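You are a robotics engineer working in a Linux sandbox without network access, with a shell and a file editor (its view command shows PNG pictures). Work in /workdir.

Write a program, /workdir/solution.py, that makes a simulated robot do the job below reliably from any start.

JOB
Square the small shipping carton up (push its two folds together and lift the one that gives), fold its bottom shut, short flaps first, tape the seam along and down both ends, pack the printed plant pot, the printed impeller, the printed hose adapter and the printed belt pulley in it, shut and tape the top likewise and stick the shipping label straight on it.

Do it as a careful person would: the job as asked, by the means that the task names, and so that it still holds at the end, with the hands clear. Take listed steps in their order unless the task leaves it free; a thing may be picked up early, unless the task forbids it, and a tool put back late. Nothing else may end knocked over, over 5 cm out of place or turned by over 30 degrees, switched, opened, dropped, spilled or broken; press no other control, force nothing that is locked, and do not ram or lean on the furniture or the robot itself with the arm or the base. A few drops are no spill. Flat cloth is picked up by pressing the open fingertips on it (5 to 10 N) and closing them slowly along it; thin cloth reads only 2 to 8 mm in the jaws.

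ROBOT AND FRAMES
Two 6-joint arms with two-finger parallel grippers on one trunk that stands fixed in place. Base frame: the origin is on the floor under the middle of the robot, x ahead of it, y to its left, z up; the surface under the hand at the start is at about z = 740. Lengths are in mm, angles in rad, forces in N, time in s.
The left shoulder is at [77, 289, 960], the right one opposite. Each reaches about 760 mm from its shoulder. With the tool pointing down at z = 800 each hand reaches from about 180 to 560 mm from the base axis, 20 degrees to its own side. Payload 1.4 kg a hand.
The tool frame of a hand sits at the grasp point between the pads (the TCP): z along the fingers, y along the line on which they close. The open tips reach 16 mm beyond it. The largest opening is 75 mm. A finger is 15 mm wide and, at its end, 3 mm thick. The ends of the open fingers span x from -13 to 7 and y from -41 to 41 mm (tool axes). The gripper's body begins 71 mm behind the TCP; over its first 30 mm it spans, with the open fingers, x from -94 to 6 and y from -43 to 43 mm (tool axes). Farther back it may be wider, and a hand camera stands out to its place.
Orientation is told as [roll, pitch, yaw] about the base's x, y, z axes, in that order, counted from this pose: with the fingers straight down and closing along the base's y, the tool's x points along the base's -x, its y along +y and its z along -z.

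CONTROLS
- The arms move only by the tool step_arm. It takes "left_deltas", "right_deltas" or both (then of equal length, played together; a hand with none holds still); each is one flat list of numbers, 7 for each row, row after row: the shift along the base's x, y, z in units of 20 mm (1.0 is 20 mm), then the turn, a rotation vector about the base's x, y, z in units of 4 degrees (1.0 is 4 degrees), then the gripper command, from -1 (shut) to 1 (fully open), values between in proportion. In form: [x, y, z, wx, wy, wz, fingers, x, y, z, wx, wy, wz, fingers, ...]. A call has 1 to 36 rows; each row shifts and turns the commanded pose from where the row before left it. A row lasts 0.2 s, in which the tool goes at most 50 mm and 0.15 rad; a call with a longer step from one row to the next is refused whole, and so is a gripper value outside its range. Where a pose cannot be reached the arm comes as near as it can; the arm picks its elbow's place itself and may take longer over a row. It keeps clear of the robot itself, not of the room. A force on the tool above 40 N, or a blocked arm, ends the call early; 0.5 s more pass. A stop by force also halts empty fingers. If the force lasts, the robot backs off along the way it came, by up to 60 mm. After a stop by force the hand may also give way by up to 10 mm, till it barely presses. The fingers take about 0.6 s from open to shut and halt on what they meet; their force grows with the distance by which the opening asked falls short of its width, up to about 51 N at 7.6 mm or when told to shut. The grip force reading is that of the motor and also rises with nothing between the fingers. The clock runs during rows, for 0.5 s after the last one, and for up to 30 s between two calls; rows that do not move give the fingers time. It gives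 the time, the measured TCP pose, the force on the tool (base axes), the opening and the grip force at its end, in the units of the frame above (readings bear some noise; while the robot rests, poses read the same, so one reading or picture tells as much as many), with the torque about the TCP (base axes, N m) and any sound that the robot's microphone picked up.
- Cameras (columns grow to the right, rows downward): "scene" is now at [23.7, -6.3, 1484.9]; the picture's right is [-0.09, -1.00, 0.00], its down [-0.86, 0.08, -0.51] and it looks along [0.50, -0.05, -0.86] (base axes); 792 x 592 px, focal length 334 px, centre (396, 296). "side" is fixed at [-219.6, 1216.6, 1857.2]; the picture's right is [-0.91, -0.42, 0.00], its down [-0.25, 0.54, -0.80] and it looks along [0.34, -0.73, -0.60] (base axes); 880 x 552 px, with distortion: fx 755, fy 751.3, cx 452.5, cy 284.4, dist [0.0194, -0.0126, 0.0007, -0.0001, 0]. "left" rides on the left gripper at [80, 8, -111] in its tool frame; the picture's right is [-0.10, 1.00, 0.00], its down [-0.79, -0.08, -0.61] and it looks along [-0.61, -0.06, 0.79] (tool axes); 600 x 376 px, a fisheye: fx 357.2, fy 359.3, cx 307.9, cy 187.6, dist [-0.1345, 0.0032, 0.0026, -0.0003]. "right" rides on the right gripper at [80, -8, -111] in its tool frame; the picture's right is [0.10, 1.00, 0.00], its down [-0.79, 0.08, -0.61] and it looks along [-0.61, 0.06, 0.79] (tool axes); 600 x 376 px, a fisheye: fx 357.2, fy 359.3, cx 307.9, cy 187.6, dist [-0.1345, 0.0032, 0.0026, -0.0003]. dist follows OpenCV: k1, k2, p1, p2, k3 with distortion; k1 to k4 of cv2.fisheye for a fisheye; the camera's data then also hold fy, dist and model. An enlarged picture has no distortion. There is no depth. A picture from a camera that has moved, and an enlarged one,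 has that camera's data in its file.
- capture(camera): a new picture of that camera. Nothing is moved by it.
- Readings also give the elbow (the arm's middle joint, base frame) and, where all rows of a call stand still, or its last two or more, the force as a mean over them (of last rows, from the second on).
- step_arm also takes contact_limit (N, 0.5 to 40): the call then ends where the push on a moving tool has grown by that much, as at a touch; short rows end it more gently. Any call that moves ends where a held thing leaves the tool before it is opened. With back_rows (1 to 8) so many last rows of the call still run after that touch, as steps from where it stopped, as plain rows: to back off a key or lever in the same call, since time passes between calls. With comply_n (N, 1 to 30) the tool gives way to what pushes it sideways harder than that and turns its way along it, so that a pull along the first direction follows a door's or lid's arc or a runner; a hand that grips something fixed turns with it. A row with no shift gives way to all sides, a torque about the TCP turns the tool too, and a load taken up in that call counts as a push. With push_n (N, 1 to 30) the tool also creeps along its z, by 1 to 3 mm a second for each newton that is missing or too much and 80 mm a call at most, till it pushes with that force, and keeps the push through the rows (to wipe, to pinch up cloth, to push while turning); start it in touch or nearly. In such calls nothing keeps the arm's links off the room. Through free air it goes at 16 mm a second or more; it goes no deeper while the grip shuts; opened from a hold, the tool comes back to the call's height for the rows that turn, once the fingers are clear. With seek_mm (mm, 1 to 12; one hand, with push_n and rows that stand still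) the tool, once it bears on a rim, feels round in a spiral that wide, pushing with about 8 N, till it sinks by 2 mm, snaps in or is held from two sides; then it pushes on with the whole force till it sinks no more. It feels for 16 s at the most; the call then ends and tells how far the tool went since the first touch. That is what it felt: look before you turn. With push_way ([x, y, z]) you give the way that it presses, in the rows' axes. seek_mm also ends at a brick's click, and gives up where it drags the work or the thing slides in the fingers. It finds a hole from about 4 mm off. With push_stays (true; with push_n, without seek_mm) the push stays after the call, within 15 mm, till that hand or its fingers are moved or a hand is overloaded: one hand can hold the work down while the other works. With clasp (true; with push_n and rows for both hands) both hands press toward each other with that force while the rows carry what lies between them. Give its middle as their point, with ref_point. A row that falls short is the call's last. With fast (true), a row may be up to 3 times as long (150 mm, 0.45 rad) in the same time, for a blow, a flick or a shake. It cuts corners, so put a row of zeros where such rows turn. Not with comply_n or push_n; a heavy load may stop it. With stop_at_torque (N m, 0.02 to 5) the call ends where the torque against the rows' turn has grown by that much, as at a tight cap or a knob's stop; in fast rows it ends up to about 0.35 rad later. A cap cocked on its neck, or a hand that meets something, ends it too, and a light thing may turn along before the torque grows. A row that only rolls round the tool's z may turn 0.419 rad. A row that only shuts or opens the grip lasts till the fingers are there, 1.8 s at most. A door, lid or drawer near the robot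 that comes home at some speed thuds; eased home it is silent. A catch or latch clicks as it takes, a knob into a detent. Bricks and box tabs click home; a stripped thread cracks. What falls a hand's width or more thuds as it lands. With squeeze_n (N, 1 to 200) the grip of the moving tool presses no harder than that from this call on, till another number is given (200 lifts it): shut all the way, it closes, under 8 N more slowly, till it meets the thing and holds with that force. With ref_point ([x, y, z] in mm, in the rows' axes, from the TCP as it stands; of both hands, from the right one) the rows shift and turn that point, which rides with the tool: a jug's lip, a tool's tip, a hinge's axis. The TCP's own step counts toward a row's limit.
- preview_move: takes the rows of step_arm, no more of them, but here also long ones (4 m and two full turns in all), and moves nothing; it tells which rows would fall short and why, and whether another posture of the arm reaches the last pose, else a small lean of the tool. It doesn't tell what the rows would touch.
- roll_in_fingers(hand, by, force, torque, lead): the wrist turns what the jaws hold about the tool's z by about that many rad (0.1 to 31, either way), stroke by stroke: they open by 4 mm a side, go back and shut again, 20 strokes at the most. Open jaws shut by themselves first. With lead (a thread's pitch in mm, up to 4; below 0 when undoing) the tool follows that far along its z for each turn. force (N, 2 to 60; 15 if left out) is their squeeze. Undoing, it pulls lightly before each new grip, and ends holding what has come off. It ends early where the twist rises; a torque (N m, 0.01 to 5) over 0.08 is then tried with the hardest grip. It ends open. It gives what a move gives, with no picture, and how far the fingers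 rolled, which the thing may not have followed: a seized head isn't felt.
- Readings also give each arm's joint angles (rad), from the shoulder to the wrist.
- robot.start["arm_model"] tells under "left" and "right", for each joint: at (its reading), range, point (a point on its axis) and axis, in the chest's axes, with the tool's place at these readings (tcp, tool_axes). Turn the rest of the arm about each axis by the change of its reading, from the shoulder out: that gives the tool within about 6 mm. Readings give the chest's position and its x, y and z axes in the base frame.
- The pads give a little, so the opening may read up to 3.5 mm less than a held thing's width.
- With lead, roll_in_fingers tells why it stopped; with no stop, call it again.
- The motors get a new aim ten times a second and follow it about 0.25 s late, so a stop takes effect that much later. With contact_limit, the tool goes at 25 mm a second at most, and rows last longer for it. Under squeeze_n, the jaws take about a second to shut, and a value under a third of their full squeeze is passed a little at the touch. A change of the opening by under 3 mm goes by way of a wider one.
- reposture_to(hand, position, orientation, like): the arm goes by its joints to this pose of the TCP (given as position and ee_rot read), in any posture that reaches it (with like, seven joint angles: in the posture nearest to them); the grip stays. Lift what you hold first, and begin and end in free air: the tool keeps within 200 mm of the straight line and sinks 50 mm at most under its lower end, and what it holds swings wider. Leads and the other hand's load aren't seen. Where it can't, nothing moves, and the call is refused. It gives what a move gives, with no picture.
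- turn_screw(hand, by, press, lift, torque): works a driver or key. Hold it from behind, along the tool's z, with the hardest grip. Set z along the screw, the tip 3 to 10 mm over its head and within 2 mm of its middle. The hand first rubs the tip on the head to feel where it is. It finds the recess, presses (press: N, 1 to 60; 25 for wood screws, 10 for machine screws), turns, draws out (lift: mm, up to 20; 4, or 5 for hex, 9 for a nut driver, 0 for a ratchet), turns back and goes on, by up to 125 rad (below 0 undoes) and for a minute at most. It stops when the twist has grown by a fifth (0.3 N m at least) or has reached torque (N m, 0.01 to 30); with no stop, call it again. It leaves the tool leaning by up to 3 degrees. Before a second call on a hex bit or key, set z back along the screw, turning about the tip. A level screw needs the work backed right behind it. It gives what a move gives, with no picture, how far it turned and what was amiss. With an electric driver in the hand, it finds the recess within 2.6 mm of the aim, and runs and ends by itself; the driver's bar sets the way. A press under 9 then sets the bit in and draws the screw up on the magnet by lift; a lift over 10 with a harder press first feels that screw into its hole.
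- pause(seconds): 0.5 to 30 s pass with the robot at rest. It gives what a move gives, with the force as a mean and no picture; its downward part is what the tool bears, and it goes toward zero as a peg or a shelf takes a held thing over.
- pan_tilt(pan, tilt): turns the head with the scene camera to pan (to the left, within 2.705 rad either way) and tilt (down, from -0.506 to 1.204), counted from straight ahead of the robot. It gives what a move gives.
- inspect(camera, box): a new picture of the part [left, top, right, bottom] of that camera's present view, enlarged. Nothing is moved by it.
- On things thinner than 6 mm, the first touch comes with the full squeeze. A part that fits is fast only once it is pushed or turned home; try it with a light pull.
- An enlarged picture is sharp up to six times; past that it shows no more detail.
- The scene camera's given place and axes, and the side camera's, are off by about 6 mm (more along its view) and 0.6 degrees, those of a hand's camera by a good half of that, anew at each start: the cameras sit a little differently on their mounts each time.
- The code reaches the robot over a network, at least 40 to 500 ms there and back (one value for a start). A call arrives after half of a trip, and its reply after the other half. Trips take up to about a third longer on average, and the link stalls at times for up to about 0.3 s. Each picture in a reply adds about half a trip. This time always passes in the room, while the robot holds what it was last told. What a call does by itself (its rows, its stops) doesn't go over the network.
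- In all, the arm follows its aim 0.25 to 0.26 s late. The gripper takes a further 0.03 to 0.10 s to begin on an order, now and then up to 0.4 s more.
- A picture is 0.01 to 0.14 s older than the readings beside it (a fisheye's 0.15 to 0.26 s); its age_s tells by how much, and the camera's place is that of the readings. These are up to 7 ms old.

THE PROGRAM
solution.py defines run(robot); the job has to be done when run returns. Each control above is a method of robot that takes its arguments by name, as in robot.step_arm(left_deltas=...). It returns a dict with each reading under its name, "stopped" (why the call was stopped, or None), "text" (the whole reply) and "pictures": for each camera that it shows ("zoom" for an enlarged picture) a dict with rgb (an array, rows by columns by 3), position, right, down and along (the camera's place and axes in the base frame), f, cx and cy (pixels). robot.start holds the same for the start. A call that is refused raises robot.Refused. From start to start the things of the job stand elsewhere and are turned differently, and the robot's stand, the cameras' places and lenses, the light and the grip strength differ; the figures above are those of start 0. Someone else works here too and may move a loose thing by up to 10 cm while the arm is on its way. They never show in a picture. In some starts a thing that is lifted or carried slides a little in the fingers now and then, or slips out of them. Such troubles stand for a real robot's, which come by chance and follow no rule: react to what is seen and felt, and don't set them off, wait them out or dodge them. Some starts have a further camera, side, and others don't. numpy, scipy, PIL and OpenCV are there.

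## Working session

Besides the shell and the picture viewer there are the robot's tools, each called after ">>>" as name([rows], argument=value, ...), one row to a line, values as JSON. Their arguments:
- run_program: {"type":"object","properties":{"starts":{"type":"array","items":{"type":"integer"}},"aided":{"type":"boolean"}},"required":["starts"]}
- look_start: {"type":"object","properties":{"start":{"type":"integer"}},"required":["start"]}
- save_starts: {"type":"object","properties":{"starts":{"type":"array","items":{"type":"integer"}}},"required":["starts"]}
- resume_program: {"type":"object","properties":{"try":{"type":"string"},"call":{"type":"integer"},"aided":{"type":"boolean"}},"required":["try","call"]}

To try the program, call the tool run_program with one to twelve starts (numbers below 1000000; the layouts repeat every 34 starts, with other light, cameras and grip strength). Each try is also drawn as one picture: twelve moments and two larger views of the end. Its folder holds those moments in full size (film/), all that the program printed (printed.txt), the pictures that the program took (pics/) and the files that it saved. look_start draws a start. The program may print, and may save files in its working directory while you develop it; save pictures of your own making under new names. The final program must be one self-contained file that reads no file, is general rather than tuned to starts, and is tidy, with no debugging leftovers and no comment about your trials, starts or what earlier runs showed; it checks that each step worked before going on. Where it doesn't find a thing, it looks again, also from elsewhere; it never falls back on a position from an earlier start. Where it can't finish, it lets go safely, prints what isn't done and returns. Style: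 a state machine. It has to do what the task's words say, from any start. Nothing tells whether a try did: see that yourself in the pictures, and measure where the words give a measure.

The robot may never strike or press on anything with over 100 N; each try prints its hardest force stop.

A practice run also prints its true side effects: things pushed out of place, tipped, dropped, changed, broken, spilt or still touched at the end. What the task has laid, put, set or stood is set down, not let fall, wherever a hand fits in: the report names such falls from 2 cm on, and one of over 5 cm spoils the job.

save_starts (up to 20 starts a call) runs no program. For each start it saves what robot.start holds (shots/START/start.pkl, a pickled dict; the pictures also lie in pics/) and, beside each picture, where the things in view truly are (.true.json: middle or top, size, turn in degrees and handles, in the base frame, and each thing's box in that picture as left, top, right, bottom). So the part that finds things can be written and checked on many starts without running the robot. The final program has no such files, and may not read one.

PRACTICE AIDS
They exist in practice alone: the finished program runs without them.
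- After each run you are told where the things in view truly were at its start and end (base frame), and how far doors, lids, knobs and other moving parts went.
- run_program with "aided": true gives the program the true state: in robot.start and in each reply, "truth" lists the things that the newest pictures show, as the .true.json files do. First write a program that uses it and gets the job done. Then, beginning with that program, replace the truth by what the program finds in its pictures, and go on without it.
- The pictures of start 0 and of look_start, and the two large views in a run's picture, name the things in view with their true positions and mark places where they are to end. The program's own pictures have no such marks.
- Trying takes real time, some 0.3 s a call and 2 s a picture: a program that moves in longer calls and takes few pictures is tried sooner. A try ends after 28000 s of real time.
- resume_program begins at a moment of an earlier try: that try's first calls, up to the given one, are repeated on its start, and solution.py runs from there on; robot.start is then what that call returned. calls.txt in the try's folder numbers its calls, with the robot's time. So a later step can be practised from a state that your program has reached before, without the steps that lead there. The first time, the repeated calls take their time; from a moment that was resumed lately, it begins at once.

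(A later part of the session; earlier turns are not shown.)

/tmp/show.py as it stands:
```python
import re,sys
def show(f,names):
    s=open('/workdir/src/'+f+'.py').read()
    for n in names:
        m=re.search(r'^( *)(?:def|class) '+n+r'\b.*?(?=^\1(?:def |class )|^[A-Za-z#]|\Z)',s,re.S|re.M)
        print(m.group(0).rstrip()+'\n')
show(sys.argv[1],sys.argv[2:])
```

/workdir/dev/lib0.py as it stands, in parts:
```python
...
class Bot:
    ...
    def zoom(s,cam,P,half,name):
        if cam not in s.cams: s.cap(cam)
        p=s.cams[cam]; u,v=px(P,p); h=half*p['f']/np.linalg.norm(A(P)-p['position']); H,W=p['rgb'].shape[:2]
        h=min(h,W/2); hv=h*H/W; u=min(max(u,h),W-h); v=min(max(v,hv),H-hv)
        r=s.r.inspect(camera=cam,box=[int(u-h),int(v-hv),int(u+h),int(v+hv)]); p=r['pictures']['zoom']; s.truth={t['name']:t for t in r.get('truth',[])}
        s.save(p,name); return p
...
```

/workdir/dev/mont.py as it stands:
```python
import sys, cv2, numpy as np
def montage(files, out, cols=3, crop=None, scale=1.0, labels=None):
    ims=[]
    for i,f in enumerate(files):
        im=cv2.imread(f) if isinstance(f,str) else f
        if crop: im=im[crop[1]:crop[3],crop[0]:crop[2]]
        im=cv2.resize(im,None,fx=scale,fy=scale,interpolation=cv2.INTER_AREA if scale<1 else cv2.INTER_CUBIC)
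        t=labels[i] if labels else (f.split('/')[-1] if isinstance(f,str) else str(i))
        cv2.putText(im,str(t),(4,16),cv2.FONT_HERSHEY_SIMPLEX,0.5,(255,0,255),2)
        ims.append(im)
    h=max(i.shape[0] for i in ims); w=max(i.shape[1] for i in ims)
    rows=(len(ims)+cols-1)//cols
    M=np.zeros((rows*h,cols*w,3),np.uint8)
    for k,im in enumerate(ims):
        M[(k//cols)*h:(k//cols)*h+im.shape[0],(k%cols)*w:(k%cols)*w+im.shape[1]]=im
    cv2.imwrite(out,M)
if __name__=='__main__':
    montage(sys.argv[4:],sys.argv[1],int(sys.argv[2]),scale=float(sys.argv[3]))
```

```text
truly, at the start (base frame, mm): small shipping carton middle [438.0, 21.0, 742.0], turned -80.0 degrees; printed plant pot middle [398.0, 216.0, 764.0], turned 60.0 degrees; small shipping carton inside top [394.0, 13.0, 818.0], turned -80.0 degrees; printed impeller middle [641.0, -32.0, 753.0], turned -125.0 degrees; printed hose adapter middle [408.0, -299.0, 759.0], turned -51.0 degrees; printed belt pulley middle [387.0, -452.0, 751.0], turned 40.0 degrees; shipping label middle [581.0, 215.0, 815.0], turned -23.0 degrees; small shipping carton back bottom flap middle [377.0, -143.0, 751.0], turned to 0.0 degrees (shut 90.0, open 0.0); small shipping carton left bottom flap middle [348.0, 40.0, 748.0], turned to 0.0 degrees (shut 90.0, open 0.0); small shipping carton back wall middle [464.0, -127.0, 751.0], turned to 178.0 degrees (shut 90.0, open 0.0); small shipping carton left wall middle [432.0, 55.0, 748.0], turned to 2.0 degrees (shut 90.0, open 0.0); small shipping carton front bottom flap middle [351.0, 5.0, 742.0], turned to 0.0 degrees (shut 90.0, open 0.0); small shipping carton back top flap middle [552.0, -112.0, 751.0], turned to 0.0 degrees (shut 90.0, open 0.0); small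 shipping carton left top flap middle [515.0, 70.0, 748.0], turned to 0.0 degrees (shut 90.0, open 0.0); small shipping carton front top flap middle [525.0, 36.0, 742.0], turned to 0.0 degrees (shut 90.0, open 0.0); label feeder middle [591.0, 239.0, 777.0], turned -23.0 degrees
truly, at the end (base frame, mm): small shipping carton middle [474.0, -47.0, 742.0], turned -85.0 degrees; printed plant pot middle [505.0, 318.0, 764.0], turned 49.0 degrees; small shipping carton inside top [429.0, -51.0, 819.0], turned -85.0 degrees; printed impeller middle [343.0, 291.0, 753.0], turned 81.0 degrees; printed hose adapter middle [375.0, -522.0, 759.0], turned -71.0 degrees; printed belt pulley middle [387.0, -452.0, 751.0], turned 40.0 degrees; shipping label middle [581.0, 215.0, 815.0], turned -23.0 degrees
truly, parts that move: small shipping carton back bottom flap turns from 90 (shut) to 0 (open) degrees: 0 at the start, -0.1 to 0.1 on the way, -0.1 at the end; small shipping carton left bottom flap turns from 90 (shut) to 0 (open) degrees: 0 at the start, -1 to 0.7 on the way, 0.7 at the end; small shipping carton back wall turns from 90 (shut) to 0 (open) degrees: 178 at the start, 178 to 178 on the way, 178 at the end; small shipping carton left wall turns from 90 (shut) to 0 (open) degrees: 2 at the start, 2 to 2 on the way, 2 at the end; small shipping carton front bottom flap turns from 90 (shut) to 0 (open) degrees: 0 at the start, -0.3 to 1.3 on the way, -0.3 at the end; small shipping carton back top flap turns from 90 (shut) to 0 (open) degrees: 0 at the start, -0.2 to 0.7 on the way, 0.4 at the end; small shipping carton left top flap turns from 90 (shut) to 0 (open) degrees: 0 at the start, -1.2 to 0.6 on the way, 0.3 at the end; small shipping carton front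 top flap turns from 90 (shut) to 0 (open) degrees: 0 at the start, -0.3 to 1.1 on the way, 0.1 at the end
make_room: the impeller was not under the hand
square: the move ended early: stopped in row 22 (left hand): the force on the tool passed its limit at 40 N (the readings are from after the stop); the commanded pose is now the measured one
square: the move ended early: stopped in row 22 (left hand): the force on the tool passed its limit at 40 N (the readings are from after the stop); the commanded pose is now the measured one
Not done: square the carton up; fold its bottom shut; tape its bottom; pack the parts; fold its top shut; tape its top; stick the label on

start 116: the program ran to its end; ended at 1337 s after 565 calls; force stops 0; side effects: none; picture: runs/131_start116/film.png
truly, at the start (base frame, mm): small shipping carton middle [505.0, 58.0, 742.0], turned -78.0 degrees; printed plant pot middle [425.0, 374.0, 764.0], turned 14.0 degrees; small shipping carton inside top [462.0, 49.0, 818.0], turned -78.0 degrees; printed impeller middle [378.0, 241.0, 753.0], turned -127.0 degrees; printed hose adapter middle [444.0, -263.0, 759.0], turned 175.0 degrees; printed belt pulley middle [408.0, -430.0, 751.0], turned 77.0 degrees; shipping label middle [545.0, 311.0, 815.0], turned -74.0 degrees; steel thumb nut middle [450.0, 600.0, 749.0], turned -90.0 degrees; cooling duct middle [455.0, 482.0, 750.0], turned -90.0 degrees; small shipping carton back bottom flap middle [449.0, -106.0, 751.0], turned to 0.0 degrees (shut 90.0, open 0.0); silicone heater cover middle [540.0, 470.0, 751.0], turned -90.0 degrees; small shipping carton front bottom flap middle [418.0, 41.0, 742.0], turned to 0.0 degrees (shut 90.0, open 0.0); small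 shipping carton left bottom flap middle [415.0, 76.0, 748.0], turned to 0.0 degrees (shut 90.0, open 0.0); small shipping carton back wall middle [536.0, -88.0, 751.0], turned to 178.0 degrees (shut 90.0, open 0.0); clogged nozzle middle [620.0, 484.0, 764.0], turned -90.0 degrees; small shipping carton left wall middle [498.0, 93.0, 748.0], turned to 2.0 degrees (shut 90.0, open 0.0)
truly, at the end (base frame, mm): small shipping carton middle [531.0, 12.0, 792.0], turned -38.0 degrees; printed plant pot middle [483.0, -78.0, 769.0], turned 4.0 degrees; small shipping carton inside top [483.0, -49.0, 748.0], turned -38.0 degrees; printed impeller middle [554.0, -77.0, 760.0], turned -158.0 degrees; printed hose adapter middle [486.0, -26.0, 764.0], turned -53.0 degrees; printed belt pulley middle [426.0, -29.0, 758.0], turned 150.0 degrees; shipping label middle [461.0, -66.0, 846.0], turned -129.0 degrees; small shipping carton back top flap middle [460.0, -80.0, 843.0], turned to 90.2 degrees (shut 90.0, open 0.0); small shipping carton right top flap middle [542.0, -94.0, 838.0], turned to 92.2 degrees (shut 90.0, open 0.0)
truly, parts that move: small shipping carton back bottom flap turns from 90 (shut) to 0 (open) degrees: 0 at the start, 0 to 91.3 on the way, 90 at the end; small shipping carton front bottom flap turns from 90 (shut) to 0 (open) degrees: 0 at the start, -0.1 to 91.2 on the way, 90 at the end; small shipping carton left bottom flap turns from 90 (shut) to 0 (open) degrees: 0 at the start, 0 to 165.5 on the way, 89.7 at the end; small shipping carton back wall turns from 90 (shut) to 0 (open) degrees: 178 at the start, 45 to 178 on the way, 90.4 at the end; small shipping carton left wall turns from 90 (shut) to 0 (open) degrees: 2 at the start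, 2 to 135 on the way, 89.6 at the end; small shipping carton back top flap turns from 90 (shut) to 0 (open) degrees: 0 at the start, -27 to 90.5 on the way, 90.2 at the end; small shipping carton front top flap turns from 90 (shut) to 0 (open) degrees: 0 at the start, -17.3 to 90.6 on the way, 90.5 at the end; small shipping carton left top flap turns from 90 (shut) to 0 (open) degrees: 0 at the start, -33.3 to 165.8 on the way, 100.7 at the end
return_gun: the move ended early: a pose was out of reach
The job is done.

start 117: the program ran to its end; ended at 1269 s after 588 calls; force stops 0; side effects: none; picture: runs/131_start117/film.png
truly, at the start (base frame, mm): small shipping carton middle [480.0, 85.0, 742.0], turned -90.0 degrees; printed plant pot middle [341.0, 229.0, 764.0], turned 101.0 degrees; small shipping carton inside top [435.0, 85.0, 818.0], turned -90.0 degrees; printed impeller middle [431.0, 282.0, 753.0], turned -127.0 degrees; printed hose adapter middle [349.0, -258.0, 759.0], turned -133.0 degrees; printed belt pulley middle [324.0, -354.0, 751.0], turned 83.0 degrees; shipping label middle [592.0, 307.0, 815.0], turned -45.0 degrees; small shipping carton back bottom flap middle [391.0, -65.0, 751.0], turned to 0.0 degrees (shut 90.0, open 0.0); small shipping carton left bottom flap middle [395.0, 120.0, 748.0], turned to 0.0 degrees (shut 90.0, open 0.0); small shipping carton back wall middle [480.0, -65.0, 751.0], turned to 178.0 degrees (shut 90.0, open 0.0); small shipping carton front bottom flap middle [391.0, 85.0, 742.0], turned to 0.0 degrees (shut 90.0, open 0.0); small shipping carton left wall middle [480.0, 120.0, 748.0], turned to 2.0 degrees (shut 90.0, open 0.0); small shipping carton back top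 flap middle [569.0, -65.0, 751.0], turned to 0.0 degrees (shut 90.0, open 0.0); small shipping carton left top flap middle [565.0, 120.0, 748.0], turned to 0.0 degrees (shut 90.0, open 0.0); label feeder middle [611.0, 326.0, 777.0], turned -45.0 degrees; small shipping carton front top flap middle [569.0, 85.0, 742.0], turned to 0.0 degrees (shut 90.0, open 0.0)
truly, at the end (base frame, mm): small shipping carton middle [518.0, -41.0, 792.0], turned -48.0 degrees; printed plant pot middle [440.0, -110.0, 767.0], turned 49.0 degrees; small shipping carton inside top [460.0, -92.0, 748.0], turned -48.0 degrees; printed impeller middle [513.0, -132.0, 760.0], turned 162.0 degrees; printed hose adapter middle [462.0, -65.0, 765.0], turned 31.0 degrees; printed belt pulley middle [398.0, -55.0, 758.0], turned -122.0 degrees; shipping label middle [447.0, -103.0, 845.0], turned -139.0 degrees; small shipping carton back top flap middle [436.0, -122.0, 843.0], turned to 90.3 degrees (shut 90.0, open 0.0); small shipping carton right top flap middle [511.0, -150.0, 834.0], turned to 97.4 degrees (shut 90.0, open 0.0); small shipping carton back wall middle [407.0, -147.0, 792.0], turned to 92.5 degrees (shut 90.0, open 0.0); small shipping carton front top flap middle [489.0, -66.0, 843.0], turned to 90.3 degrees (shut 90.0, open 0.0)
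truly, parts that move: small shipping carton back bottom flap turns from 90 (shut) to 0 (open) degrees: 0 at the start, -0.8 to 90.7 on the way, 90 at the end; small shipping carton left bottom flap turns from 90 (shut) to 0 (open) degrees: 0 at the start, 0 to 169.9 on the way, 89.7 at the end; small shipping carton back wall turns from 90 (shut) to 0 (open) degrees: 178 at the start, 45 to 178 on the way, 92.5 at the end; small shipping carton front bottom flap turns from 90 (shut) to 0 (open) degrees: 0 at the start, -0.1 to 90.7 on the way, 90 at the end; small shipping carton left wall turns from 90 (shut) to 0 (open) degrees: 2 at the start, 2 to 135 on the way, 87.5 at the end; small shipping carton back top flap turns from 90 (shut) to 0 (open) degrees: 0 at the start, -23.9 to 90.5 on the way, 90.3 at the end; small shipping carton left top flap turns from 90 (shut) to 0 (open) degrees: 0 at the start, -27 to 156.1 on the way, 94.6 at the end; small shipping carton front top flap turns from 90 (shut) to 0 (open) degrees: 0 at the start, -16.2 to 90.5 on the way, 90.3 at the end
make_room: the hose adapter was not under the hand
The job is done.

start 118: the program ran to its end; ended at 1362 s after 597 calls; force stops 0; side effects: none; picture: runs/131_start118/film.png
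truly, at the start (base frame, mm): small shipping carton middle [515.0, 75.0, 742.0], turned -101.0 degrees; printed plant pot middle [428.0, 347.0, 764.0], turned -81.0 degrees; small shipping carton inside top [472.0, 84.0, 818.0], turned -101.0 degrees; printed impeller middle [437.0, 246.0, 753.0], turned 29.0 degrees; printed hose adapter middle [360.0, -237.0, 759.0], turned -86.0 degrees; printed belt pulley middle [372.0, -363.0, 751.0], turned -109.0 degrees; shipping label middle [573.0, 331.0, 815.0], turned -36.0 degrees; small shipping carton left bottom flap middle [438.0, 126.0, 748.0], turned to 0.0 degrees (shut 90.0, open 0.0); small shipping carton front bottom flap middle [428.0, 92.0, 742.0], turned to 0.0 degrees (shut 90.0, open 0.0); small shipping carton back bottom flap middle [400.0, -55.0, 751.0], turned to 0.0 degrees (shut 90.0, open 0.0); small shipping carton left wall middle [522.0, 110.0, 748.0], turned to 2.0 degrees (shut 90.0, open 0.0); small shipping carton back wall middle [487.0, -72.0, 751.0], turned to 178.0 degrees (shut 90.0, open 0.0); small shipping carton left top flap middle [605.0, 94.0, 748.0], turned to 0.0 degrees (shut 90.0, open 0.0); label feeder middle [588.0, 352.0, 777.0], turned -36.0 degrees; small shipping carton front top flap middle [603.0, 58.0, 742.0], turned to 0.0 degrees (shut 90.0, open 0.0); small shipping carton back top flap middle [574.0, -89.0, 751.0], turned to 0.0 degrees (shut 90.0, open 0.0)
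truly, at the end (base frame, mm): small shipping carton middle [500.0, -32.0, 792.0], turned -45.0 degrees; printed plant pot middle [443.0, -116.0, 767.0], turned -145.0 degrees; small shipping carton inside top [446.0, -86.0, 748.0], turned -45.0 degrees; printed impeller middle [511.0, -129.0, 760.0], turned 69.0 degrees; printed hose adapter middle [443.0, -57.0, 765.0], turned 53.0 degrees; printed belt pulley middle [389.0, -53.0, 758.0], turned -21.0 degrees; shipping label middle [428.0, -100.0, 845.0], turned -135.0 degrees; small shipping carton back top flap middle [423.0, -118.0, 843.0], turned to 90.2 degrees (shut 90.0, open 0.0); small shipping carton right top flap middle [499.0, -141.0, 839.0], turned to 90.5 degrees (shut 90.0, open 0.0)
truly, parts that move: small shipping carton left bottom flap turns from 90 (shut) to 0 (open) degrees: 0 at the start, 0 to 163.8 on the way, 89.7 at the end; small shipping carton front bottom flap turns from 90 (shut) to 0 (open) degrees: 0 at the start, -0.1 to 90.6 on the way, 90 at the end; small shipping carton back bottom flap turns from 90 (shut) to 0 (open) degrees: 0 at the start, -1.1 to 90.7 on the way, 90 at the end; small shipping carton left wall turns from 90 (shut) to 0 (open) degrees: 2 at the start, 2 to 135 on the way, 87.4 at the end; small shipping carton back wall turns from 90 (shut) to 0 (open) degrees: 178 at the start, 45 to 178 on the way, 92.6 at the end; small shipping carton left top flap turns from 90 (shut) to 0 (open) degrees: 0 at the start, -26.9 to 156.1 on the way, 94.7 at the end; small shipping carton front top flap turns from 90 (shut) to 0 (open) degrees: 0 at the start, -22.1 to 90.4 on the way, 90.3 at the end; small shipping carton back top flap turns from 90 (shut) to 0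 (open) degrees: 0 at the start, -26.8 to 90.4 on the way, 90.2 at the end
make_room: the plant pot was not under the hand
pack: the move ended early: stopped in row 5 (left hand): the held thing left the tool; the commanded pose is now the measured one
The job is done.

start 119: the program ran to its end; ended at 1175 s after 586 calls; force stops 0; side effects: none; picture: runs/131_start119/film.png
truly, at the start (base frame, mm): small shipping carton middle [476.0, 90.0, 742.0], turned -98.0 degrees; printed plant pot middle [361.0, 273.0, 764.0], turned 36.0 degrees; small shipping carton inside top [432.0, 97.0, 818.0], turned -98.0 degrees; printed impeller middle [660.0, 44.0, 753.0], turned -171.0 degrees; printed hose adapter middle [352.0, -256.0, 759.0], turned 139.0 degrees; printed belt pulley middle [336.0, -368.0, 751.0], turned 158.0 degrees; shipping label middle [598.0, 307.0, 815.0], turned -72.0 degrees; small shipping carton left bottom flap middle [397.0, 137.0, 748.0], turned to 0.0 degrees (shut 90.0, open 0.0); small shipping carton front bottom flap middle [388.0, 103.0, 742.0], turned to 0.0 degrees (shut 90.0, open 0.0); small shipping carton back bottom flap middle [367.0, -46.0, 751.0], turned to 0.0 degrees (shut 90.0, open 0.0); small shipping carton left wall middle [481.0, 125.0, 748.0], turned to 2.0 degrees (shut 90.0, open 0.0); small shipping carton back wall middle [455.0, -58.0, 751.0], turned to 178.0 degrees (shut 90.0, open 0.0); small shipping carton left top flap middle [565.0, 113.0, 748.0], turned to 0.0 degrees (shut 90.0, open 0.0); small shipping carton back top flap middle [543.0, -70.0, 751.0], turned to 0.0 degrees (shut 90.0, open 0.0); small shipping carton front top flap middle [564.0, 78.0, 742.0],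 turned to 0.0 degrees (shut 90.0, open 0.0); label feeder middle [623.0, 315.0, 777.0], turned -72.0 degrees
truly, at the end (base frame, mm): small shipping carton middle [491.0, -28.0, 792.0], turned -42.0 degrees; printed plant pot middle [434.0, -110.0, 767.0], turned 0.0 degrees; small shipping carton inside top [439.0, -85.0, 748.0], turned -42.0 degrees; printed impeller middle [513.0, -132.0, 762.0], turned -169.0 degrees; printed hose adapter middle [437.0, -57.0, 765.0], turned -28.0 degrees; printed belt pulley middle [372.0, -51.0, 758.0], turned -140.0 degrees; shipping label middle [425.0, -96.0, 845.0], turned -132.0 degrees; small shipping carton back top flap middle [418.0, -118.0, 843.0], turned to 90.3 degrees (shut 90.0, open 0.0); small shipping carton right top flap middle [495.0, -138.0, 839.0], turned to 90.9 degrees (shut 90.0, open 0.0)
truly, parts that move: small shipping carton left bottom flap turns from 90 (shut) to 0 (open) degrees: 0 at the start, 0 to 170.4 on the way, 89.7 at the end; small shipping carton front bottom flap turns from 90 (shut) to 0 (open) degrees: 0 at the start, -0.1 to 90.7 on the way, 90 at the end; small shipping carton back bottom flap turns from 90 (shut) to 0 (open) degrees: 0 at the start, -3.1 to 90.7 on the way, 90 at the end; small shipping carton left wall turns from 90 (shut) to 0 (open) degrees: 2 at the start, 2 to 135 on the way, 87.5 at the end; small shipping carton back wall turns from 90 (shut) to 0 (open) degrees: 178 at the start, 45 to 178 on the way, 92.5 at the end; small shipping carton left top flap turns from 90 (shut) to 0 (open) degrees: 0 at the start, -25.8 to 156.1 on the way, 94.7 at the end; small shipping carton back top flap turns from 90 (shut) to 0 (open) degrees: 0 at the start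, -24.9 to 90.4 on the way, 90.3 at the end; small shipping carton front top flap turns from 90 (shut) to 0 (open) degrees: 0 at the start, -14.8 to 90.4 on the way, 90.3 at the end
The job is done.

start 120: the program ran to its end; ended at 1161 s after 570 calls; force stops 0; side effects: none; picture: runs/131_start120/film.png
truly, at the start (base frame, mm): small shipping carton middle [517.0, 66.0, 742.0], turned -107.0 degrees; printed plant pot middle [477.0, 252.0, 764.0], turned 31.0 degrees; small shipping carton inside top [475.0, 79.0, 818.0], turned -107.0 degrees; printed impeller middle [330.0, 293.0, 753.0], turned 8.0 degrees; printed hose adapter middle [352.0, -212.0, 759.0], turned -62.0 degrees; printed belt pulley middle [385.0, -379.0, 751.0], turned -9.0 degrees; shipping label middle [592.0, 307.0, 815.0], turned -45.0 degrees; small shipping carton back bottom flap middle [388.0, -51.0, 751.0], turned to 0.0 degrees (shut 90.0, open 0.0); small shipping carton right bottom flap middle [382.0, -86.0, 744.0], turned to -0.0 degrees (shut 90.0, open 0.0); small shipping carton back wall middle [473.0, -78.0, 751.0], turned to 178.0 degrees (shut 90.0, open 0.0); small shipping carton left bottom flap middle [447.0, 124.0, 748.0], turned to 0.0 degrees (shut 90.0, open 0.0); small shipping carton front bottom flap middle [433.0, 92.0, 742.0], turned to 0.0 degrees (shut 90.0, open 0.0); small shipping carton back top flap middle [558.0, -104.0, 751.0], turned to 0.0 degrees (shut 90.0, open 0.0); small shipping carton left wall middle [528.0, 99.0, 748.0], turned to 2.0 degrees (shut 90.0, open 0.0); label feeder middle [611.0, 326.0, 777.0], turned -45.0 degrees; small shipping carton front top flap middle [602.0, 39.0, 742.0], turned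 to 0.0 degrees (shut 90.0, open 0.0)
truly, at the end (base frame, mm): small shipping carton middle [490.0, -18.0, 792.0], turned -36.0 degrees; printed plant pot middle [441.0, -102.0, 767.0], turned -29.0 degrees; small shipping carton inside top [445.0, -80.0, 748.0], turned -36.0 degrees; printed impeller middle [514.0, -105.0, 760.0], turned 6.0 degrees; printed hose adapter middle [429.0, -50.0, 765.0], turned 35.0 degrees; printed belt pulley middle [365.0, -51.0, 758.0], turned 164.0 degrees; shipping label middle [417.0, -92.0, 845.0], turned -124.0 degrees; small shipping carton back top flap middle [419.0, -108.0, 843.0], turned to 90.3 degrees (shut 90.0, open 0.0)
truly, parts that move: small shipping carton back bottom flap turns from 90 (shut) to 0 (open) degrees: 0 at the start, -1.5 to 90.6 on the way, 90 at the end; small shipping carton right bottom flap turns from 90 (shut) to 0 (open) degrees: -0 at the start, -0 to 165 on the way, 89.7 at the end; small shipping carton back wall turns from 90 (shut) to 0 (open) degrees: 178 at the start, 45 to 178 on the way, 88.4 at the end; small shipping carton left bottom flap turns from 90 (shut) to 0 (open) degrees: 0 at the start, 0 to 162.2 on the way, 89.7 at the end; small shipping carton front bottom flap turns from 90 (shut) to 0 (open) degrees: 0 at the start, -0.7 to 90.8 on the way, 90 at the end; small shipping carton back top flap turns from 90 (shut) to 0 (open) degrees: 0 at the start, -26.5 to 90.5 on the way, 90.3 at the end; small shipping carton left wall turns from 90 (shut) to 0 (open) degrees: 2 at the start, 2 to 135 on the way, 91.6 at the end; small shipping carton front top flap turns from 90 (shut) to 0 (open) degrees: 0 at the start, -27.8 to 90.4 on the way, 90.2 at the end
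The job is done.

start 121: the program ran to its end; ended at 1192 s after 545 calls; force stops 0; side effects: none; picture: runs/131_start121/film.png
truly, at the start (base frame, mm): small shipping carton middle [484.0, 78.0, 742.0], turned -124.0 degrees; printed plant pot middle [427.0, 298.0, 764.0], turned -72.0 degrees; small shipping carton inside top [447.0, 103.0, 818.0], turned -124.0 degrees; printed impeller middle [476.0, 411.0, 753.0], turned 167.0 degrees; printed hose adapter middle [337.0, -349.0, 759.0], turned -131.0 degrees; printed belt pulley middle [387.0, -463.0, 751.0], turned -158.0 degrees; shipping label middle [575.0, 345.0, 815.0], turned -73.0 degrees; small shipping carton left bottom flap middle [433.0, 154.0, 748.0], turned to 0.0 degrees (shut 90.0, open 0.0); small shipping carton front bottom flap middle [410.0, 127.0, 742.0], turned to 0.0 degrees (shut 90.0, open 0.0); small shipping carton left wall middle [503.0, 107.0, 748.0], turned to 2.0 degrees (shut 90.0, open 0.0); small shipping carton back bottom flap middle [327.0, 3.0, 751.0], turned to 0.0 degrees (shut 90.0, open 0.0); small shipping carton right bottom flap middle [310.0, -28.0, 744.0], turned to -0.0 degrees (shut 90.0, open 0.0); small shipping carton back wall middle [400.0, -47.0, 751.0], turned to 178.0 degrees (shut 90.0, open 0.0); small shipping carton left top flap middle [574.0, 60.0, 748.0], turned to 0.0 degrees (shut 90.0, open 0.0); small shipping carton front top flap middle [558.0, 29.0, 742.0], turned to 0.0 degrees (shut 90.0, open 0.0); small shipping carton right wall middle [381.0, -76.0, 744.0], turned to 2.0 degrees (shut 90.0, open 0.0)
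truly, at the end (base frame, mm): small shipping carton middle [500.0, -26.0, 792.0], turned -44.0 degrees; printed plant pot middle [433.0, -109.0, 767.0], turned -123.0 degrees; small shipping carton inside top [447.0, -82.0, 748.0], turned -44.0 degrees; printed impeller middle [499.0, -123.0, 760.0], turned 125.0 degrees; printed hose adapter middle [435.0, -48.0, 766.0], turned 19.0 degrees; printed belt pulley middle [376.0, -48.0, 758.0], turned 5.0 degrees; shipping label middle [429.0, -96.0, 845.0], turned -135.0 degrees; small shipping carton back top flap middle [422.0, -112.0, 843.0], turned to 90.3 degrees (shut 90.0, open 0.0); small shipping carton right top flap middle [501.0, -134.0, 839.0], turned to 90.9 degrees (shut 90.0, open 0.0)
truly, parts that move: small shipping carton left bottom flap turns from 90 (shut) to 0 (open) degrees: 0 at the start, 0 to 164.7 on the way, 89.7 at the end; small shipping carton front bottom flap turns from 90 (shut) to 0 (open) degrees: 0 at the start, -0.1 to 91 on the way, 90 at the end; small shipping carton left wall turns from 90 (shut) to 0 (open) degrees: 2 at the start, 2 to 91.7 on the way, 88.8 at the end; small shipping carton back bottom flap turns from 90 (shut) to 0 (open) degrees: 0 at the start, 0 to 90.9 on the way, 90 at the end; small shipping carton right bottom flap turns from 90 (shut) to 0 (open) degrees: -0 at the start, -0 to 168.1 on the way, 89.8 at the end; small shipping carton back wall turns from 90 (shut) to 0 (open) degrees: 178 at the start, 45 to 178 on the way, 91.2 at the end; small shipping carton left top flap turns from 90 (shut) to 0 (open) degrees: 0 at the start, -16.4 to 156 on the way, 94.7 at the end; small shipping carton front top flap turns from 90 (shut) to 0 (open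) degrees: 0 at the start, -16.6 to 90.5 on the way, 90.4 at the end
The job is done.

start 122: the program ran to its end; ended at 1336 s after 682 calls; force stops 0; side effects: none; picture: runs/131_start122/film.png
truly, at the start (base frame, mm): small shipping carton middle [448.0, -81.0, 742.0], turned -119.0 degrees; printed plant pot middle [331.0, 324.0, 764.0], turned 40.0 degrees; small shipping carton inside top [409.0, -59.0, 818.0], turned -119.0 degrees; printed impeller middle [445.0, 156.0, 753.0], turned -140.0 degrees; printed hose adapter middle [323.0, -382.0, 759.0], turned 178.0 degrees; printed belt pulley middle [313.0, -454.0, 751.0], turned 169.0 degrees; shipping label middle [601.0, 238.0, 815.0], turned -37.0 degrees; small shipping carton back wall middle [376.0, -212.0, 751.0], turned to 178.0 degrees (shut 90.0, open 0.0); small shipping carton back bottom flap middle [298.0, -169.0, 751.0], turned to 0.0 degrees (shut 90.0, open 0.0); small shipping carton back top flap middle [454.0, -255.0, 751.0], turned to 0.0 degrees (shut 90.0, open 0.0); small shipping carton left bottom flap middle [390.0, -9.0, 748.0], turned to 0.0 degrees (shut 90.0, open 0.0); small shipping carton front bottom flap middle [370.0, -38.0, 742.0], turned to 0.0 degrees (shut 90.0, open 0.0); small shipping carton left wall middle [465.0, -50.0, 748.0], turned to 2.0 degrees (shut 90.0, open 0.0); small shipping carton front top flap middle [526.0, -124.0, 742.0], turned to 0.0 degrees (shut 90.0, open 0.0); small shipping carton left top flap middle [539.0, -91.0, 748.0], turned to 0.0 degrees (shut 90.0, open 0.0); red tape gun middle [564.0, -387.0, 769.0], turned 19.0 degrees
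truly, at the end (base frame, mm): small shipping carton middle [526.0, -34.0, 792.0], turned -42.0 degrees; printed plant pot middle [448.0, -106.0, 769.0], turned -41.0 degrees; small shipping carton inside top [475.0, -91.0, 748.0], turned -42.0 degrees; printed impeller middle [527.0, -117.0, 762.0], turned -137.0 degrees; printed hose adapter middle [475.0, -63.0, 765.0], turned -14.0 degrees; printed belt pulley middle [414.0, -58.0, 758.0], turned -112.0 degrees; shipping label middle [465.0, -106.0, 845.0], turned -133.0 degrees; small shipping carton back top flap middle [454.0, -124.0, 843.0], turned to 90.4 degrees (shut 90.0, open 0.0); small shipping carton right top flap middle [532.0, -144.0, 830.0], turned to 104.3 degrees (shut 90.0, open 0.0); small shipping carton back wall middle [428.0, -152.0, 792.0], turned to 92.6 degrees (shut 90.0, open 0.0)
truly, parts that move: small shipping carton back wall turns from 90 (shut) to 0 (open) degrees: 178 at the start, 45 to 178 on the way, 92.6 at the end; small shipping carton back bottom flap turns from 90 (shut) to 0 (open) degrees: 0 at the start, -1.8 to 90.7 on the way, 90 at the end; small shipping carton back top flap turns from 90 (shut) to 0 (open) degrees: 0 at the start, -25.7 to 90.7 on the way, 90.4 at the end; small shipping carton left bottom flap turns from 90 (shut) to 0 (open) degrees: 0 at the start, 0 to 172 on the way, 89.7 at the end; small shipping carton front bottom flap turns from 90 (shut) to 0 (open) degrees: 0 at the start, -0.1 to 90.8 on the way, 90 at the end; small shipping carton left wall turns from 90 (shut) to 0 (open) degrees: 2 at the start, 2 to 135 on the way, 87.4 at the end; small shipping carton front top flap turns from 90 (shut) to 0 (open) degrees: 0 at the start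, -15.7 to 90.4 on the way, 90.4 at the end; small shipping carton left top flap turns from 90 (shut) to 0 (open) degrees: 0 at the start, -27.8 to 156.1 on the way, 94.6 at the end
pack: the hose adapter was not under the hand
pack: the plant pot is not in the hand
pack: the plant pot is not in the hand
check_tape: the tape does not go down the end
The job is done.

start 123: the program ran to its end; ended at 1205 s after 629 calls; force stops 0; side effects: none; picture: runs/131_start123/film.png
truly, at the start (base frame, mm): small shipping carton middle [430.0, 35.0, 742.0], turned -90.0 degrees; printed plant pot middle [374.0, 238.0, 764.0], turned -108.0 degrees; small shipping carton inside top [385.0, 35.0, 818.0], turned -90.0 degrees; printed impeller middle [607.0, 79.0, 753.0], turned -5.0 degrees; printed hose adapter middle [350.0, -300.0, 759.0], turned -50.0 degrees; printed belt pulley middle [330.0, -470.0, 751.0], turned -92.0 degrees; shipping label middle [542.0, 257.0, 815.0], turned -45.0 degrees; small shipping carton back bottom flap middle [341.0, -115.0, 751.0], turned to 0.0 degrees (shut 90.0, open 0.0); small shipping carton back wall middle [430.0, -115.0, 751.0], turned to 178.0 degrees (shut 90.0, open 0.0); small shipping carton left bottom flap middle [345.0, 70.0, 748.0], turned to 0.0 degrees (shut 90.0, open 0.0); small shipping carton front bottom flap middle [341.0, 35.0, 742.0], turned to 0.0 degrees (shut 90.0, open 0.0); small shipping carton left wall middle [430.0, 70.0, 748.0], turned to 2.0 degrees (shut 90.0, open 0.0); small shipping carton back top flap middle [519.0, -115.0, 751.0], turned to 0.0 degrees (shut 90.0, open 0.0); small shipping carton left top flap middle [515.0, 70.0, 748.0], turned to 0.0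 degrees (shut 90.0, open 0.0); small shipping carton front top flap middle [519.0, 35.0, 742.0], turned to 0.0 degrees (shut 90.0, open 0.0); label feeder middle [561.0, 276.0, 777.0], turned -45.0 degrees
truly, at the end (base frame, mm): small shipping carton middle [487.0, -9.0, 792.0], turned -36.0 degrees; printed plant pot middle [439.0, -96.0, 767.0], turned -145.0 degrees; small shipping carton inside top [442.0, -71.0, 748.0], turned -36.0 degrees; printed impeller middle [508.0, -91.0, 760.0], turned 4.0 degrees; printed hose adapter middle [441.0, -44.0, 765.0], turned 99.0 degrees; printed belt pulley middle [374.0, -52.0, 758.0], turned 84.0 degrees; shipping label middle [419.0, -85.0, 845.0], turned -126.0 degrees; small shipping carton back top flap middle [420.0, -103.0, 843.0], turned to 90.6 degrees (shut 90.0, open 0.0); small shipping carton right top flap middle [502.0, -115.0, 835.0], turned to 97.0 degrees (shut 90.0, open 0.0)
truly, parts that move: small shipping carton back bottom flap turns from 90 (shut) to 0 (open) degrees: 0 at the start, 0 to 91.2 on the way, 90 at the end; small shipping carton back wall turns from 90 (shut) to 0 (open) degrees: 178 at the start, 45 to 178 on the way, 90.3 at the end; small shipping carton left bottom flap turns from 90 (shut) to 0 (open) degrees: 0 at the start, 0 to 161.5 on the way, 89.7 at the end; small shipping carton front bottom flap turns from 90 (shut) to 0 (open) degrees: 0 at the start, -0.1 to 91.2 on the way, 90 at the end; small shipping carton left wall turns from 90 (shut) to 0 (open) degrees: 2 at the start, 2 to 135 on the way, 89.7 at the end; small shipping carton back top flap turns from 90 (shut) to 0 (open) degrees: 0 at the start, -25.5 to 90.8 on the way, 90.6 at the end; small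 shipping carton left top flap turns from 90 (shut) to 0 (open) degrees: 0 at the start, -24.9 to 154.6 on the way, 94.7 at the end; small shipping carton front top flap turns from 90 (shut) to 0 (open) degrees: 0 at the start, -23.5 to 90.7 on the way, 90.6 at the end
pack: the move ended early: stopped in row 3 (right hand): the held thing left the tool; the commanded pose is now the measured one
The job is done.
```

```bash
cd /workdir; python3 dev/mont.py view/a.png 4 .5 $(for s in 112 113 114 116 117 118 119 120 121 122 123 115; do ls runs/131_start$s/pics/*zoom.png | tail -1; done); python3 /tmp/show.py 60_job check_tape pin square raise_fold; python3 /tmp/show.py 20_vision taped_share
```

```text
    def check_tape(self):
        self.retry = "refold_long_flaps"
        carton = self.look_at_shut_carton()
        view = self.carton_view()
        if taped_share(view, carton, (-102, self.top - 3), (102, self.top - 3)) < .93:
            raise Trouble("the tape does not cover the seam")
        if taped_share(view, carton, (END - 2, self.top - 14), (END - 2, self.top - 34)) < .7:
            raise Trouble("the tape does not go down the end")
        self.finished("tape its bottom" if self.top == UPSIDE_DOWN else "tape its top")
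        return "turn_over" if self.top == UPSIDE_DOWN else "return_gun"

    def pin(self, flat):
        """Wedges the left fingertips in between the near flaps, while the right ones keep the carton from sliding."""
        arms = self.arms
        depths = arms.touch(40, left=(pin_aim(flat, -108, 22), -Z), right=(hold_aim(flat, 30), -Z))
        upper, hold = 22 - depths["left"], hold_aim(flat, 30 - depths["right"]).pushing(-11 * Z)
        arms.move(10, right=hold)
        before = next((a for a in (-148, -143) if clearance(Sweep([("left", pin_aim(flat, a, upper + 10))]).spheres, TRUNK) > -3), -138)
        for below in (6, 8, 4.5, 9):
            arms.move(10, left=[pin_aim(flat, -112, upper + 14), pin_aim(flat, before, upper + 10),
                                pin_aim(flat, before, upper - below + 1)])
            error = arms.beyond("left", pin_aim(flat, before, upper - below))[2]
            for deep in (-117, -109, -101)[:1 + self.visits["square", self.top]]:
                arms.move(4, left=pin_aim(flat, deep, upper - below - .5 * error))
                across = (arms.pose("left").tip - flat.origin) @ flat.across
                if across < deep - 4:
                    break
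            arms.move(4, left=pin_aim(flat, across, upper - 8).pushing(3 * flat.across - 10 * Z))
            if 6.5 < TABLE + upper - arms.pose("left").tip[2] < 13:
                return pin_aim(flat, across, upper - 8)
            arms.move(10, left=pin_aim(flat, before, upper + 10))
        raise Trouble("the fingertips did not get in between the flaps")

    def square(self):
        """Pins the lower wall by its flap, and feels for the fold that gives."""
        arms, flat, self.retry = self.arms, self.scene.carton, "align"
        self.travel(left=pin_aim(flat, -108, 45), right=hold_aim(flat, 45))
        self.check_carton([corners(FLAT_LOW, FLAT_HIGH)])
        pin = self.pin(flat).pushing(3 * flat.across - 15 * Z)
        arms.move(left=[pin] * 2, right=[hold_aim(flat, 45), fold_aim(flat, 0, 170, 40)])
        height = 9 - arms.touch(right=(fold_aim(flat, 0, 167, 6), -Z))["right"]
        arms.move(8, right=fold_aim(flat, 0, 165, height))
        depth = arms.touch(right=(fold_aim(flat, 0, 156, height), flat.along))["right"]
        stages = [(angle, 152 - angle / 18) for angle in (0, 0, 5, 10, 20, 35, 50, 70, 90, 105, 120, 135, 137)]
        return self.raise_fold(pin, Spot(*flat.at(depth - 4)[:2], flat.yaw), height, stages, 8)

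    def raise_fold(self, pin, flat, height, stages, seconds):
        """Pushes the end wall up, by (angle, radius), and holds it well past square, since it springs back."""
        arms, radius, self.retry = self.arms, stages[-1][1], "stand_up"

        def raising(hand, stage):
            angle = stage[0]
            way = np.interp(angle, (15, 50), (1, sin(angle))) * (flat.along - .38 * flat.across) + min(0, cos(angle)) * Z
            push = np.interp(angle, (10, 45, 120, 135), (7, 2.5, 2.5, 3.5)) * way
            return pin.pushing(-.8 * level(push)) if hand == "left" else fold_aim(flat, *stage, height).pushing(push)

        self.scene.carton_size = (vec(-END, -TUBE, 0), vec(END, TUBE, 2 * FLANK))
        arms.move(7, **together(raising, stages))
        arms.pause(seconds)
        arms.move(12, left=[pin] * 5, right=[fold_aim(flat, angle, radius + 5, height) for angle in (125, 110, 95, 80)]
                  + [fold_aim(flat, 62, 177, height)])
        arms.move(15, left=[pin.free().shifted(10 * Z), pin_aim(flat, -134, 48)], right=[fold_aim(flat, 55, 190)] * 2)
        self.rest(*HANDS)
        return "stand_up"

def taped_share(view, carton, start, end):
    """The share of the carton's middle line, between two points (along, up), on which the deeper colour of the tape shows."""
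    view.colour()
    lines = [[(along, across, up) for along, up in np.linspace(start, end, 40)] for across in (-54, 0, 54)]
    near, middle, far = np.nan_to_num(view.sample(view.hsv[1], carton.put(lines)))
    return float((middle > np.median([near, far]) + .1).mean())
```

View /workdir/view/a.png

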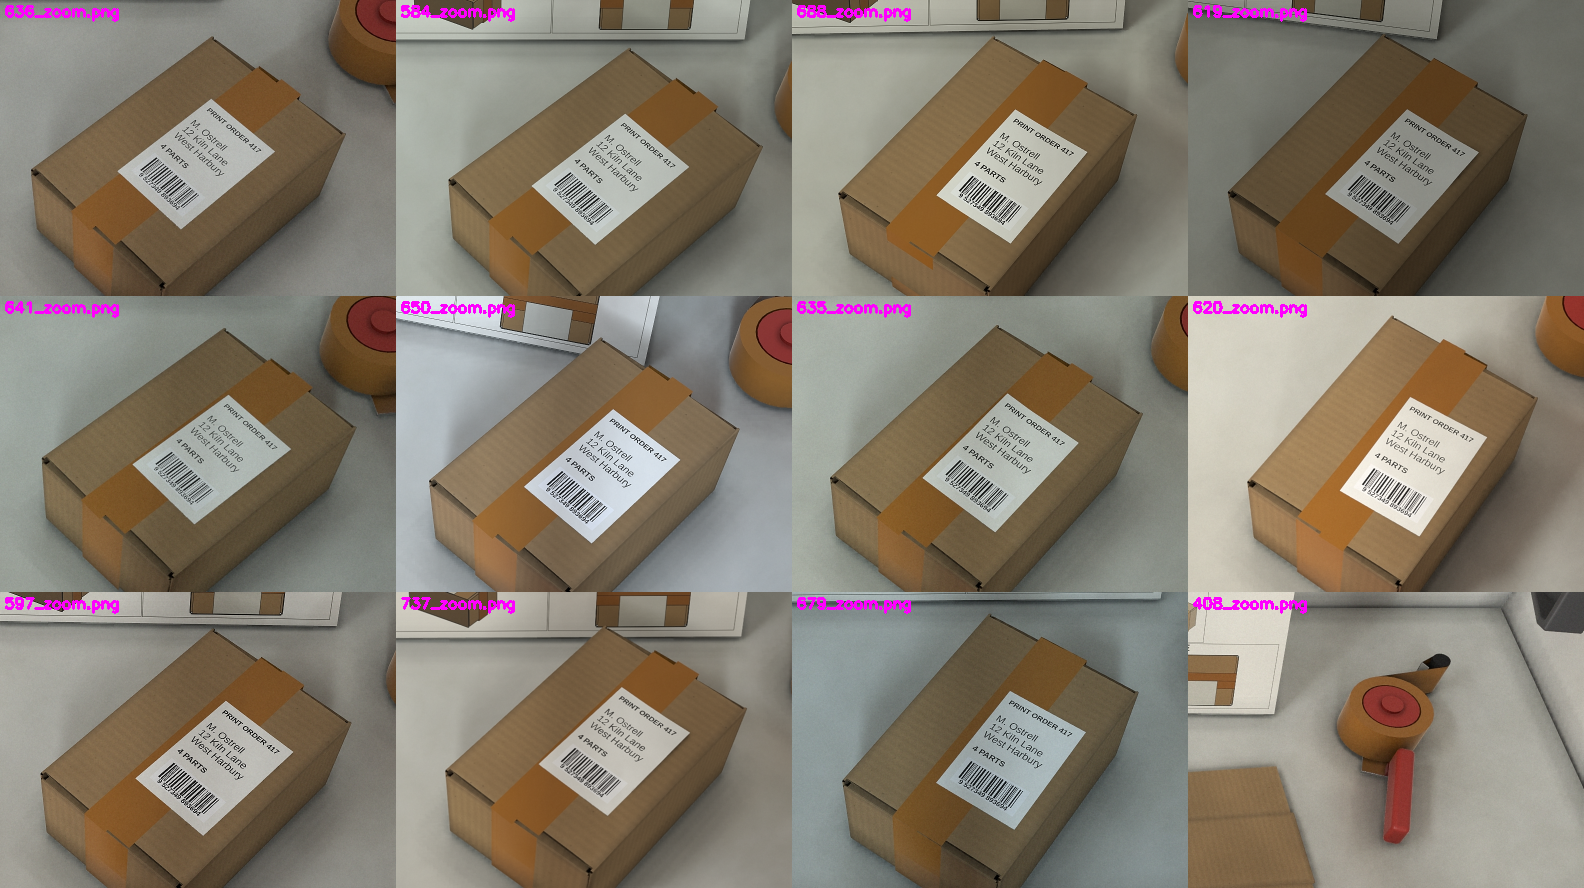

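```bash
cd /workdir; python3 - <<'E'
import cv2,glob,numpy as np
ims=[]
for s in (114,122,116,119):
    f=sorted(glob.glob('runs/131_start%d/pics/*zoom.png'%s))[-1]; im=cv2.imread(f)
    c=im[300:592,60:400]; c=cv2.resize(c,None,fx=2,fy=2,interpolation=cv2.INTER_CUBIC); c=np.clip(c*(150/np.percentile(c,70)),0,255).astype(np.uint8)
    cv2.putText(c,str(s),(5,25),0,.8,(255,0,255),2); ims.append(c)
cv2.imwrite('view/a.png',np.vstack([np.hstack(ims[:2]),np.hstack(ims[2:])]))
E
python3 /tmp/show.py 60_job tape
```

```text
    def tape(self):
        """Rolls the tape up the right end, along the seam and down the left end. If it snaps on the way, a second strip follows."""
        arms, top = self.arms, self.top
        carton = self.look_at_shut_carton()
        t, hold = carton.along, self.hold
        self.take_up_gun()
        grip, aside = self.grip, 0

        def roller(along, up, pitch, force=0 * Z):
            return roller_aim(carton, grip, along, top + up, pitch, force, aside)

        def roller_error():
            return arms.beyond("right", arms.aim["right"], arms.aim["right"].loads[0][1])

        def correct(shift):
            nonlocal grip
            grip = grip._replace(position=grip.position + shift @ arms.aim["right"].axes @ grip.axes.T)

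        def sighted(along):
            return refine_grip(self.eyes.close_up(carton.at(along, 0, top + 60), 220), arms.pose("right"), grip)

        def press(stage, force, pull=0, slant=0, **left):
            """Rolls on to a stage, and takes the place where the roller bears as its true one, but for what the left hand yields."""
            for _ in range(2):
                arms.move(6, 4, right=roller(*stage, force + pull), **left)
                error = (roller_error() - bool(left) * (arms.pose("left").tip - held)) @ unit(force)
                correct(error * (unit(force) + slant))
                if abs(error) < 6:
                    break
            if abs(error) > 14:
                raise Trouble("the roller did not bear on the carton")

        self.travel(speed=26, right=roller(-165, -8, -15))
        arms.pause(.5)
        grip, held = sighted(-175), arms.pose("left").tip
        # the roller's place along this line is left for the wall to tell
        sight = carton.at(-165, 0, top) - self.eyes.camera.position
        arms.move(10, right=[roller(-160, -50, -15), roller(-140, -56, -15)])
        arms.sounds.clear()
        press((-125, -56, -15), 8.5 * t, slant=.5 * (sight / (sight @ t) - t), left=hold.pushing(-3.5 * t))
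        press((-125, -21, -15), 8.5 * t, left=hold.pushing(-5 * t))
        arms.move(6, right=roller(-135, -21, -15), left=hold)
        arms.move(8, right=[roller(-135, 19, -15), roller(-109, 19, -15)])
        for _ in range(2):
            if roller_error() @ t < -9:         # the roller hangs low and has met the corner
                correct(13 * Z)
                arms.move(6, right=roller(-109, 19, -15))
        for along in (-109, -41):
            press((along, 12, -15), -12 * Z)
        if not arms.heard("rip"):
            raise Trouble("no tape came off the roll")
        self.hold, self.retry = None, "refold_long_flaps"
        arms.move(10, left=[hold.free(), hold.free().shifted(68 * Z + 40 * t)])
        self.rest("left")
        carton = self.look_at_shut_carton()
        t, pitch = carton.along, 48 + top / 10
        for stages in ([(25, 12, 5)], [(60, 12, 28), (86, 12, 48)]):            # the roller trails and strays under its load
            for stage in stages:
                press(stage, -12 * Z)
            short = carton.at(105, 3) - roller_place(arms.pose("right"), sighted(stage[0] + 20))
            aside += np.clip(short @ carton.across, -14, 14)
        arms.move(6, right=roller(86 + np.clip(short @ t, 10, 40), 12, 48, -12 * Z))
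        aside /= 2
        arms.move(8, right=[roller(105, 12, 48), roller(107, 28, 50), roller(138, 24, 55), roller(140, -10, pitch)])
        steadying = [steady_aim(carton, top + 3, skew) for skew in (53, 47, 41, 35, 29)]
        steady = next((aim for aim in steadying if arms.room_for("left", aim) > 15), steadying[-1])
        self.travel(left=steady.shifted(9 * Z).back(30))
        steady = steady.shifted(-arms.touch(left=(steady, -Z))["left"] * Z).pushing(-15 * Z)
        arms.move(8, left=[steady.eased(.4), steady], right=[roller(129, -10, pitch, -2 * t), roller(125, -10, pitch, -3.5 * t)])
        for stage in ((125, -10, pitch), (125, -55, pitch - 5)):
            press(stage, -7.5 * t, -2 * Z)
        self.retry = "check_tape"
        arms.move(6, right=roller(141, -47, pitch - 5))
        arms.move(12, left=[steady.free(), steady.shifted(12 * Z).back(40)])
        self.rest("left")
        arms.move(10, right=[roller(150, -20, 50), roller(160, 60, 35)])
        self.lay_gun(self.plan.parking)
        self.rest("right")
        return "check_tape"
```

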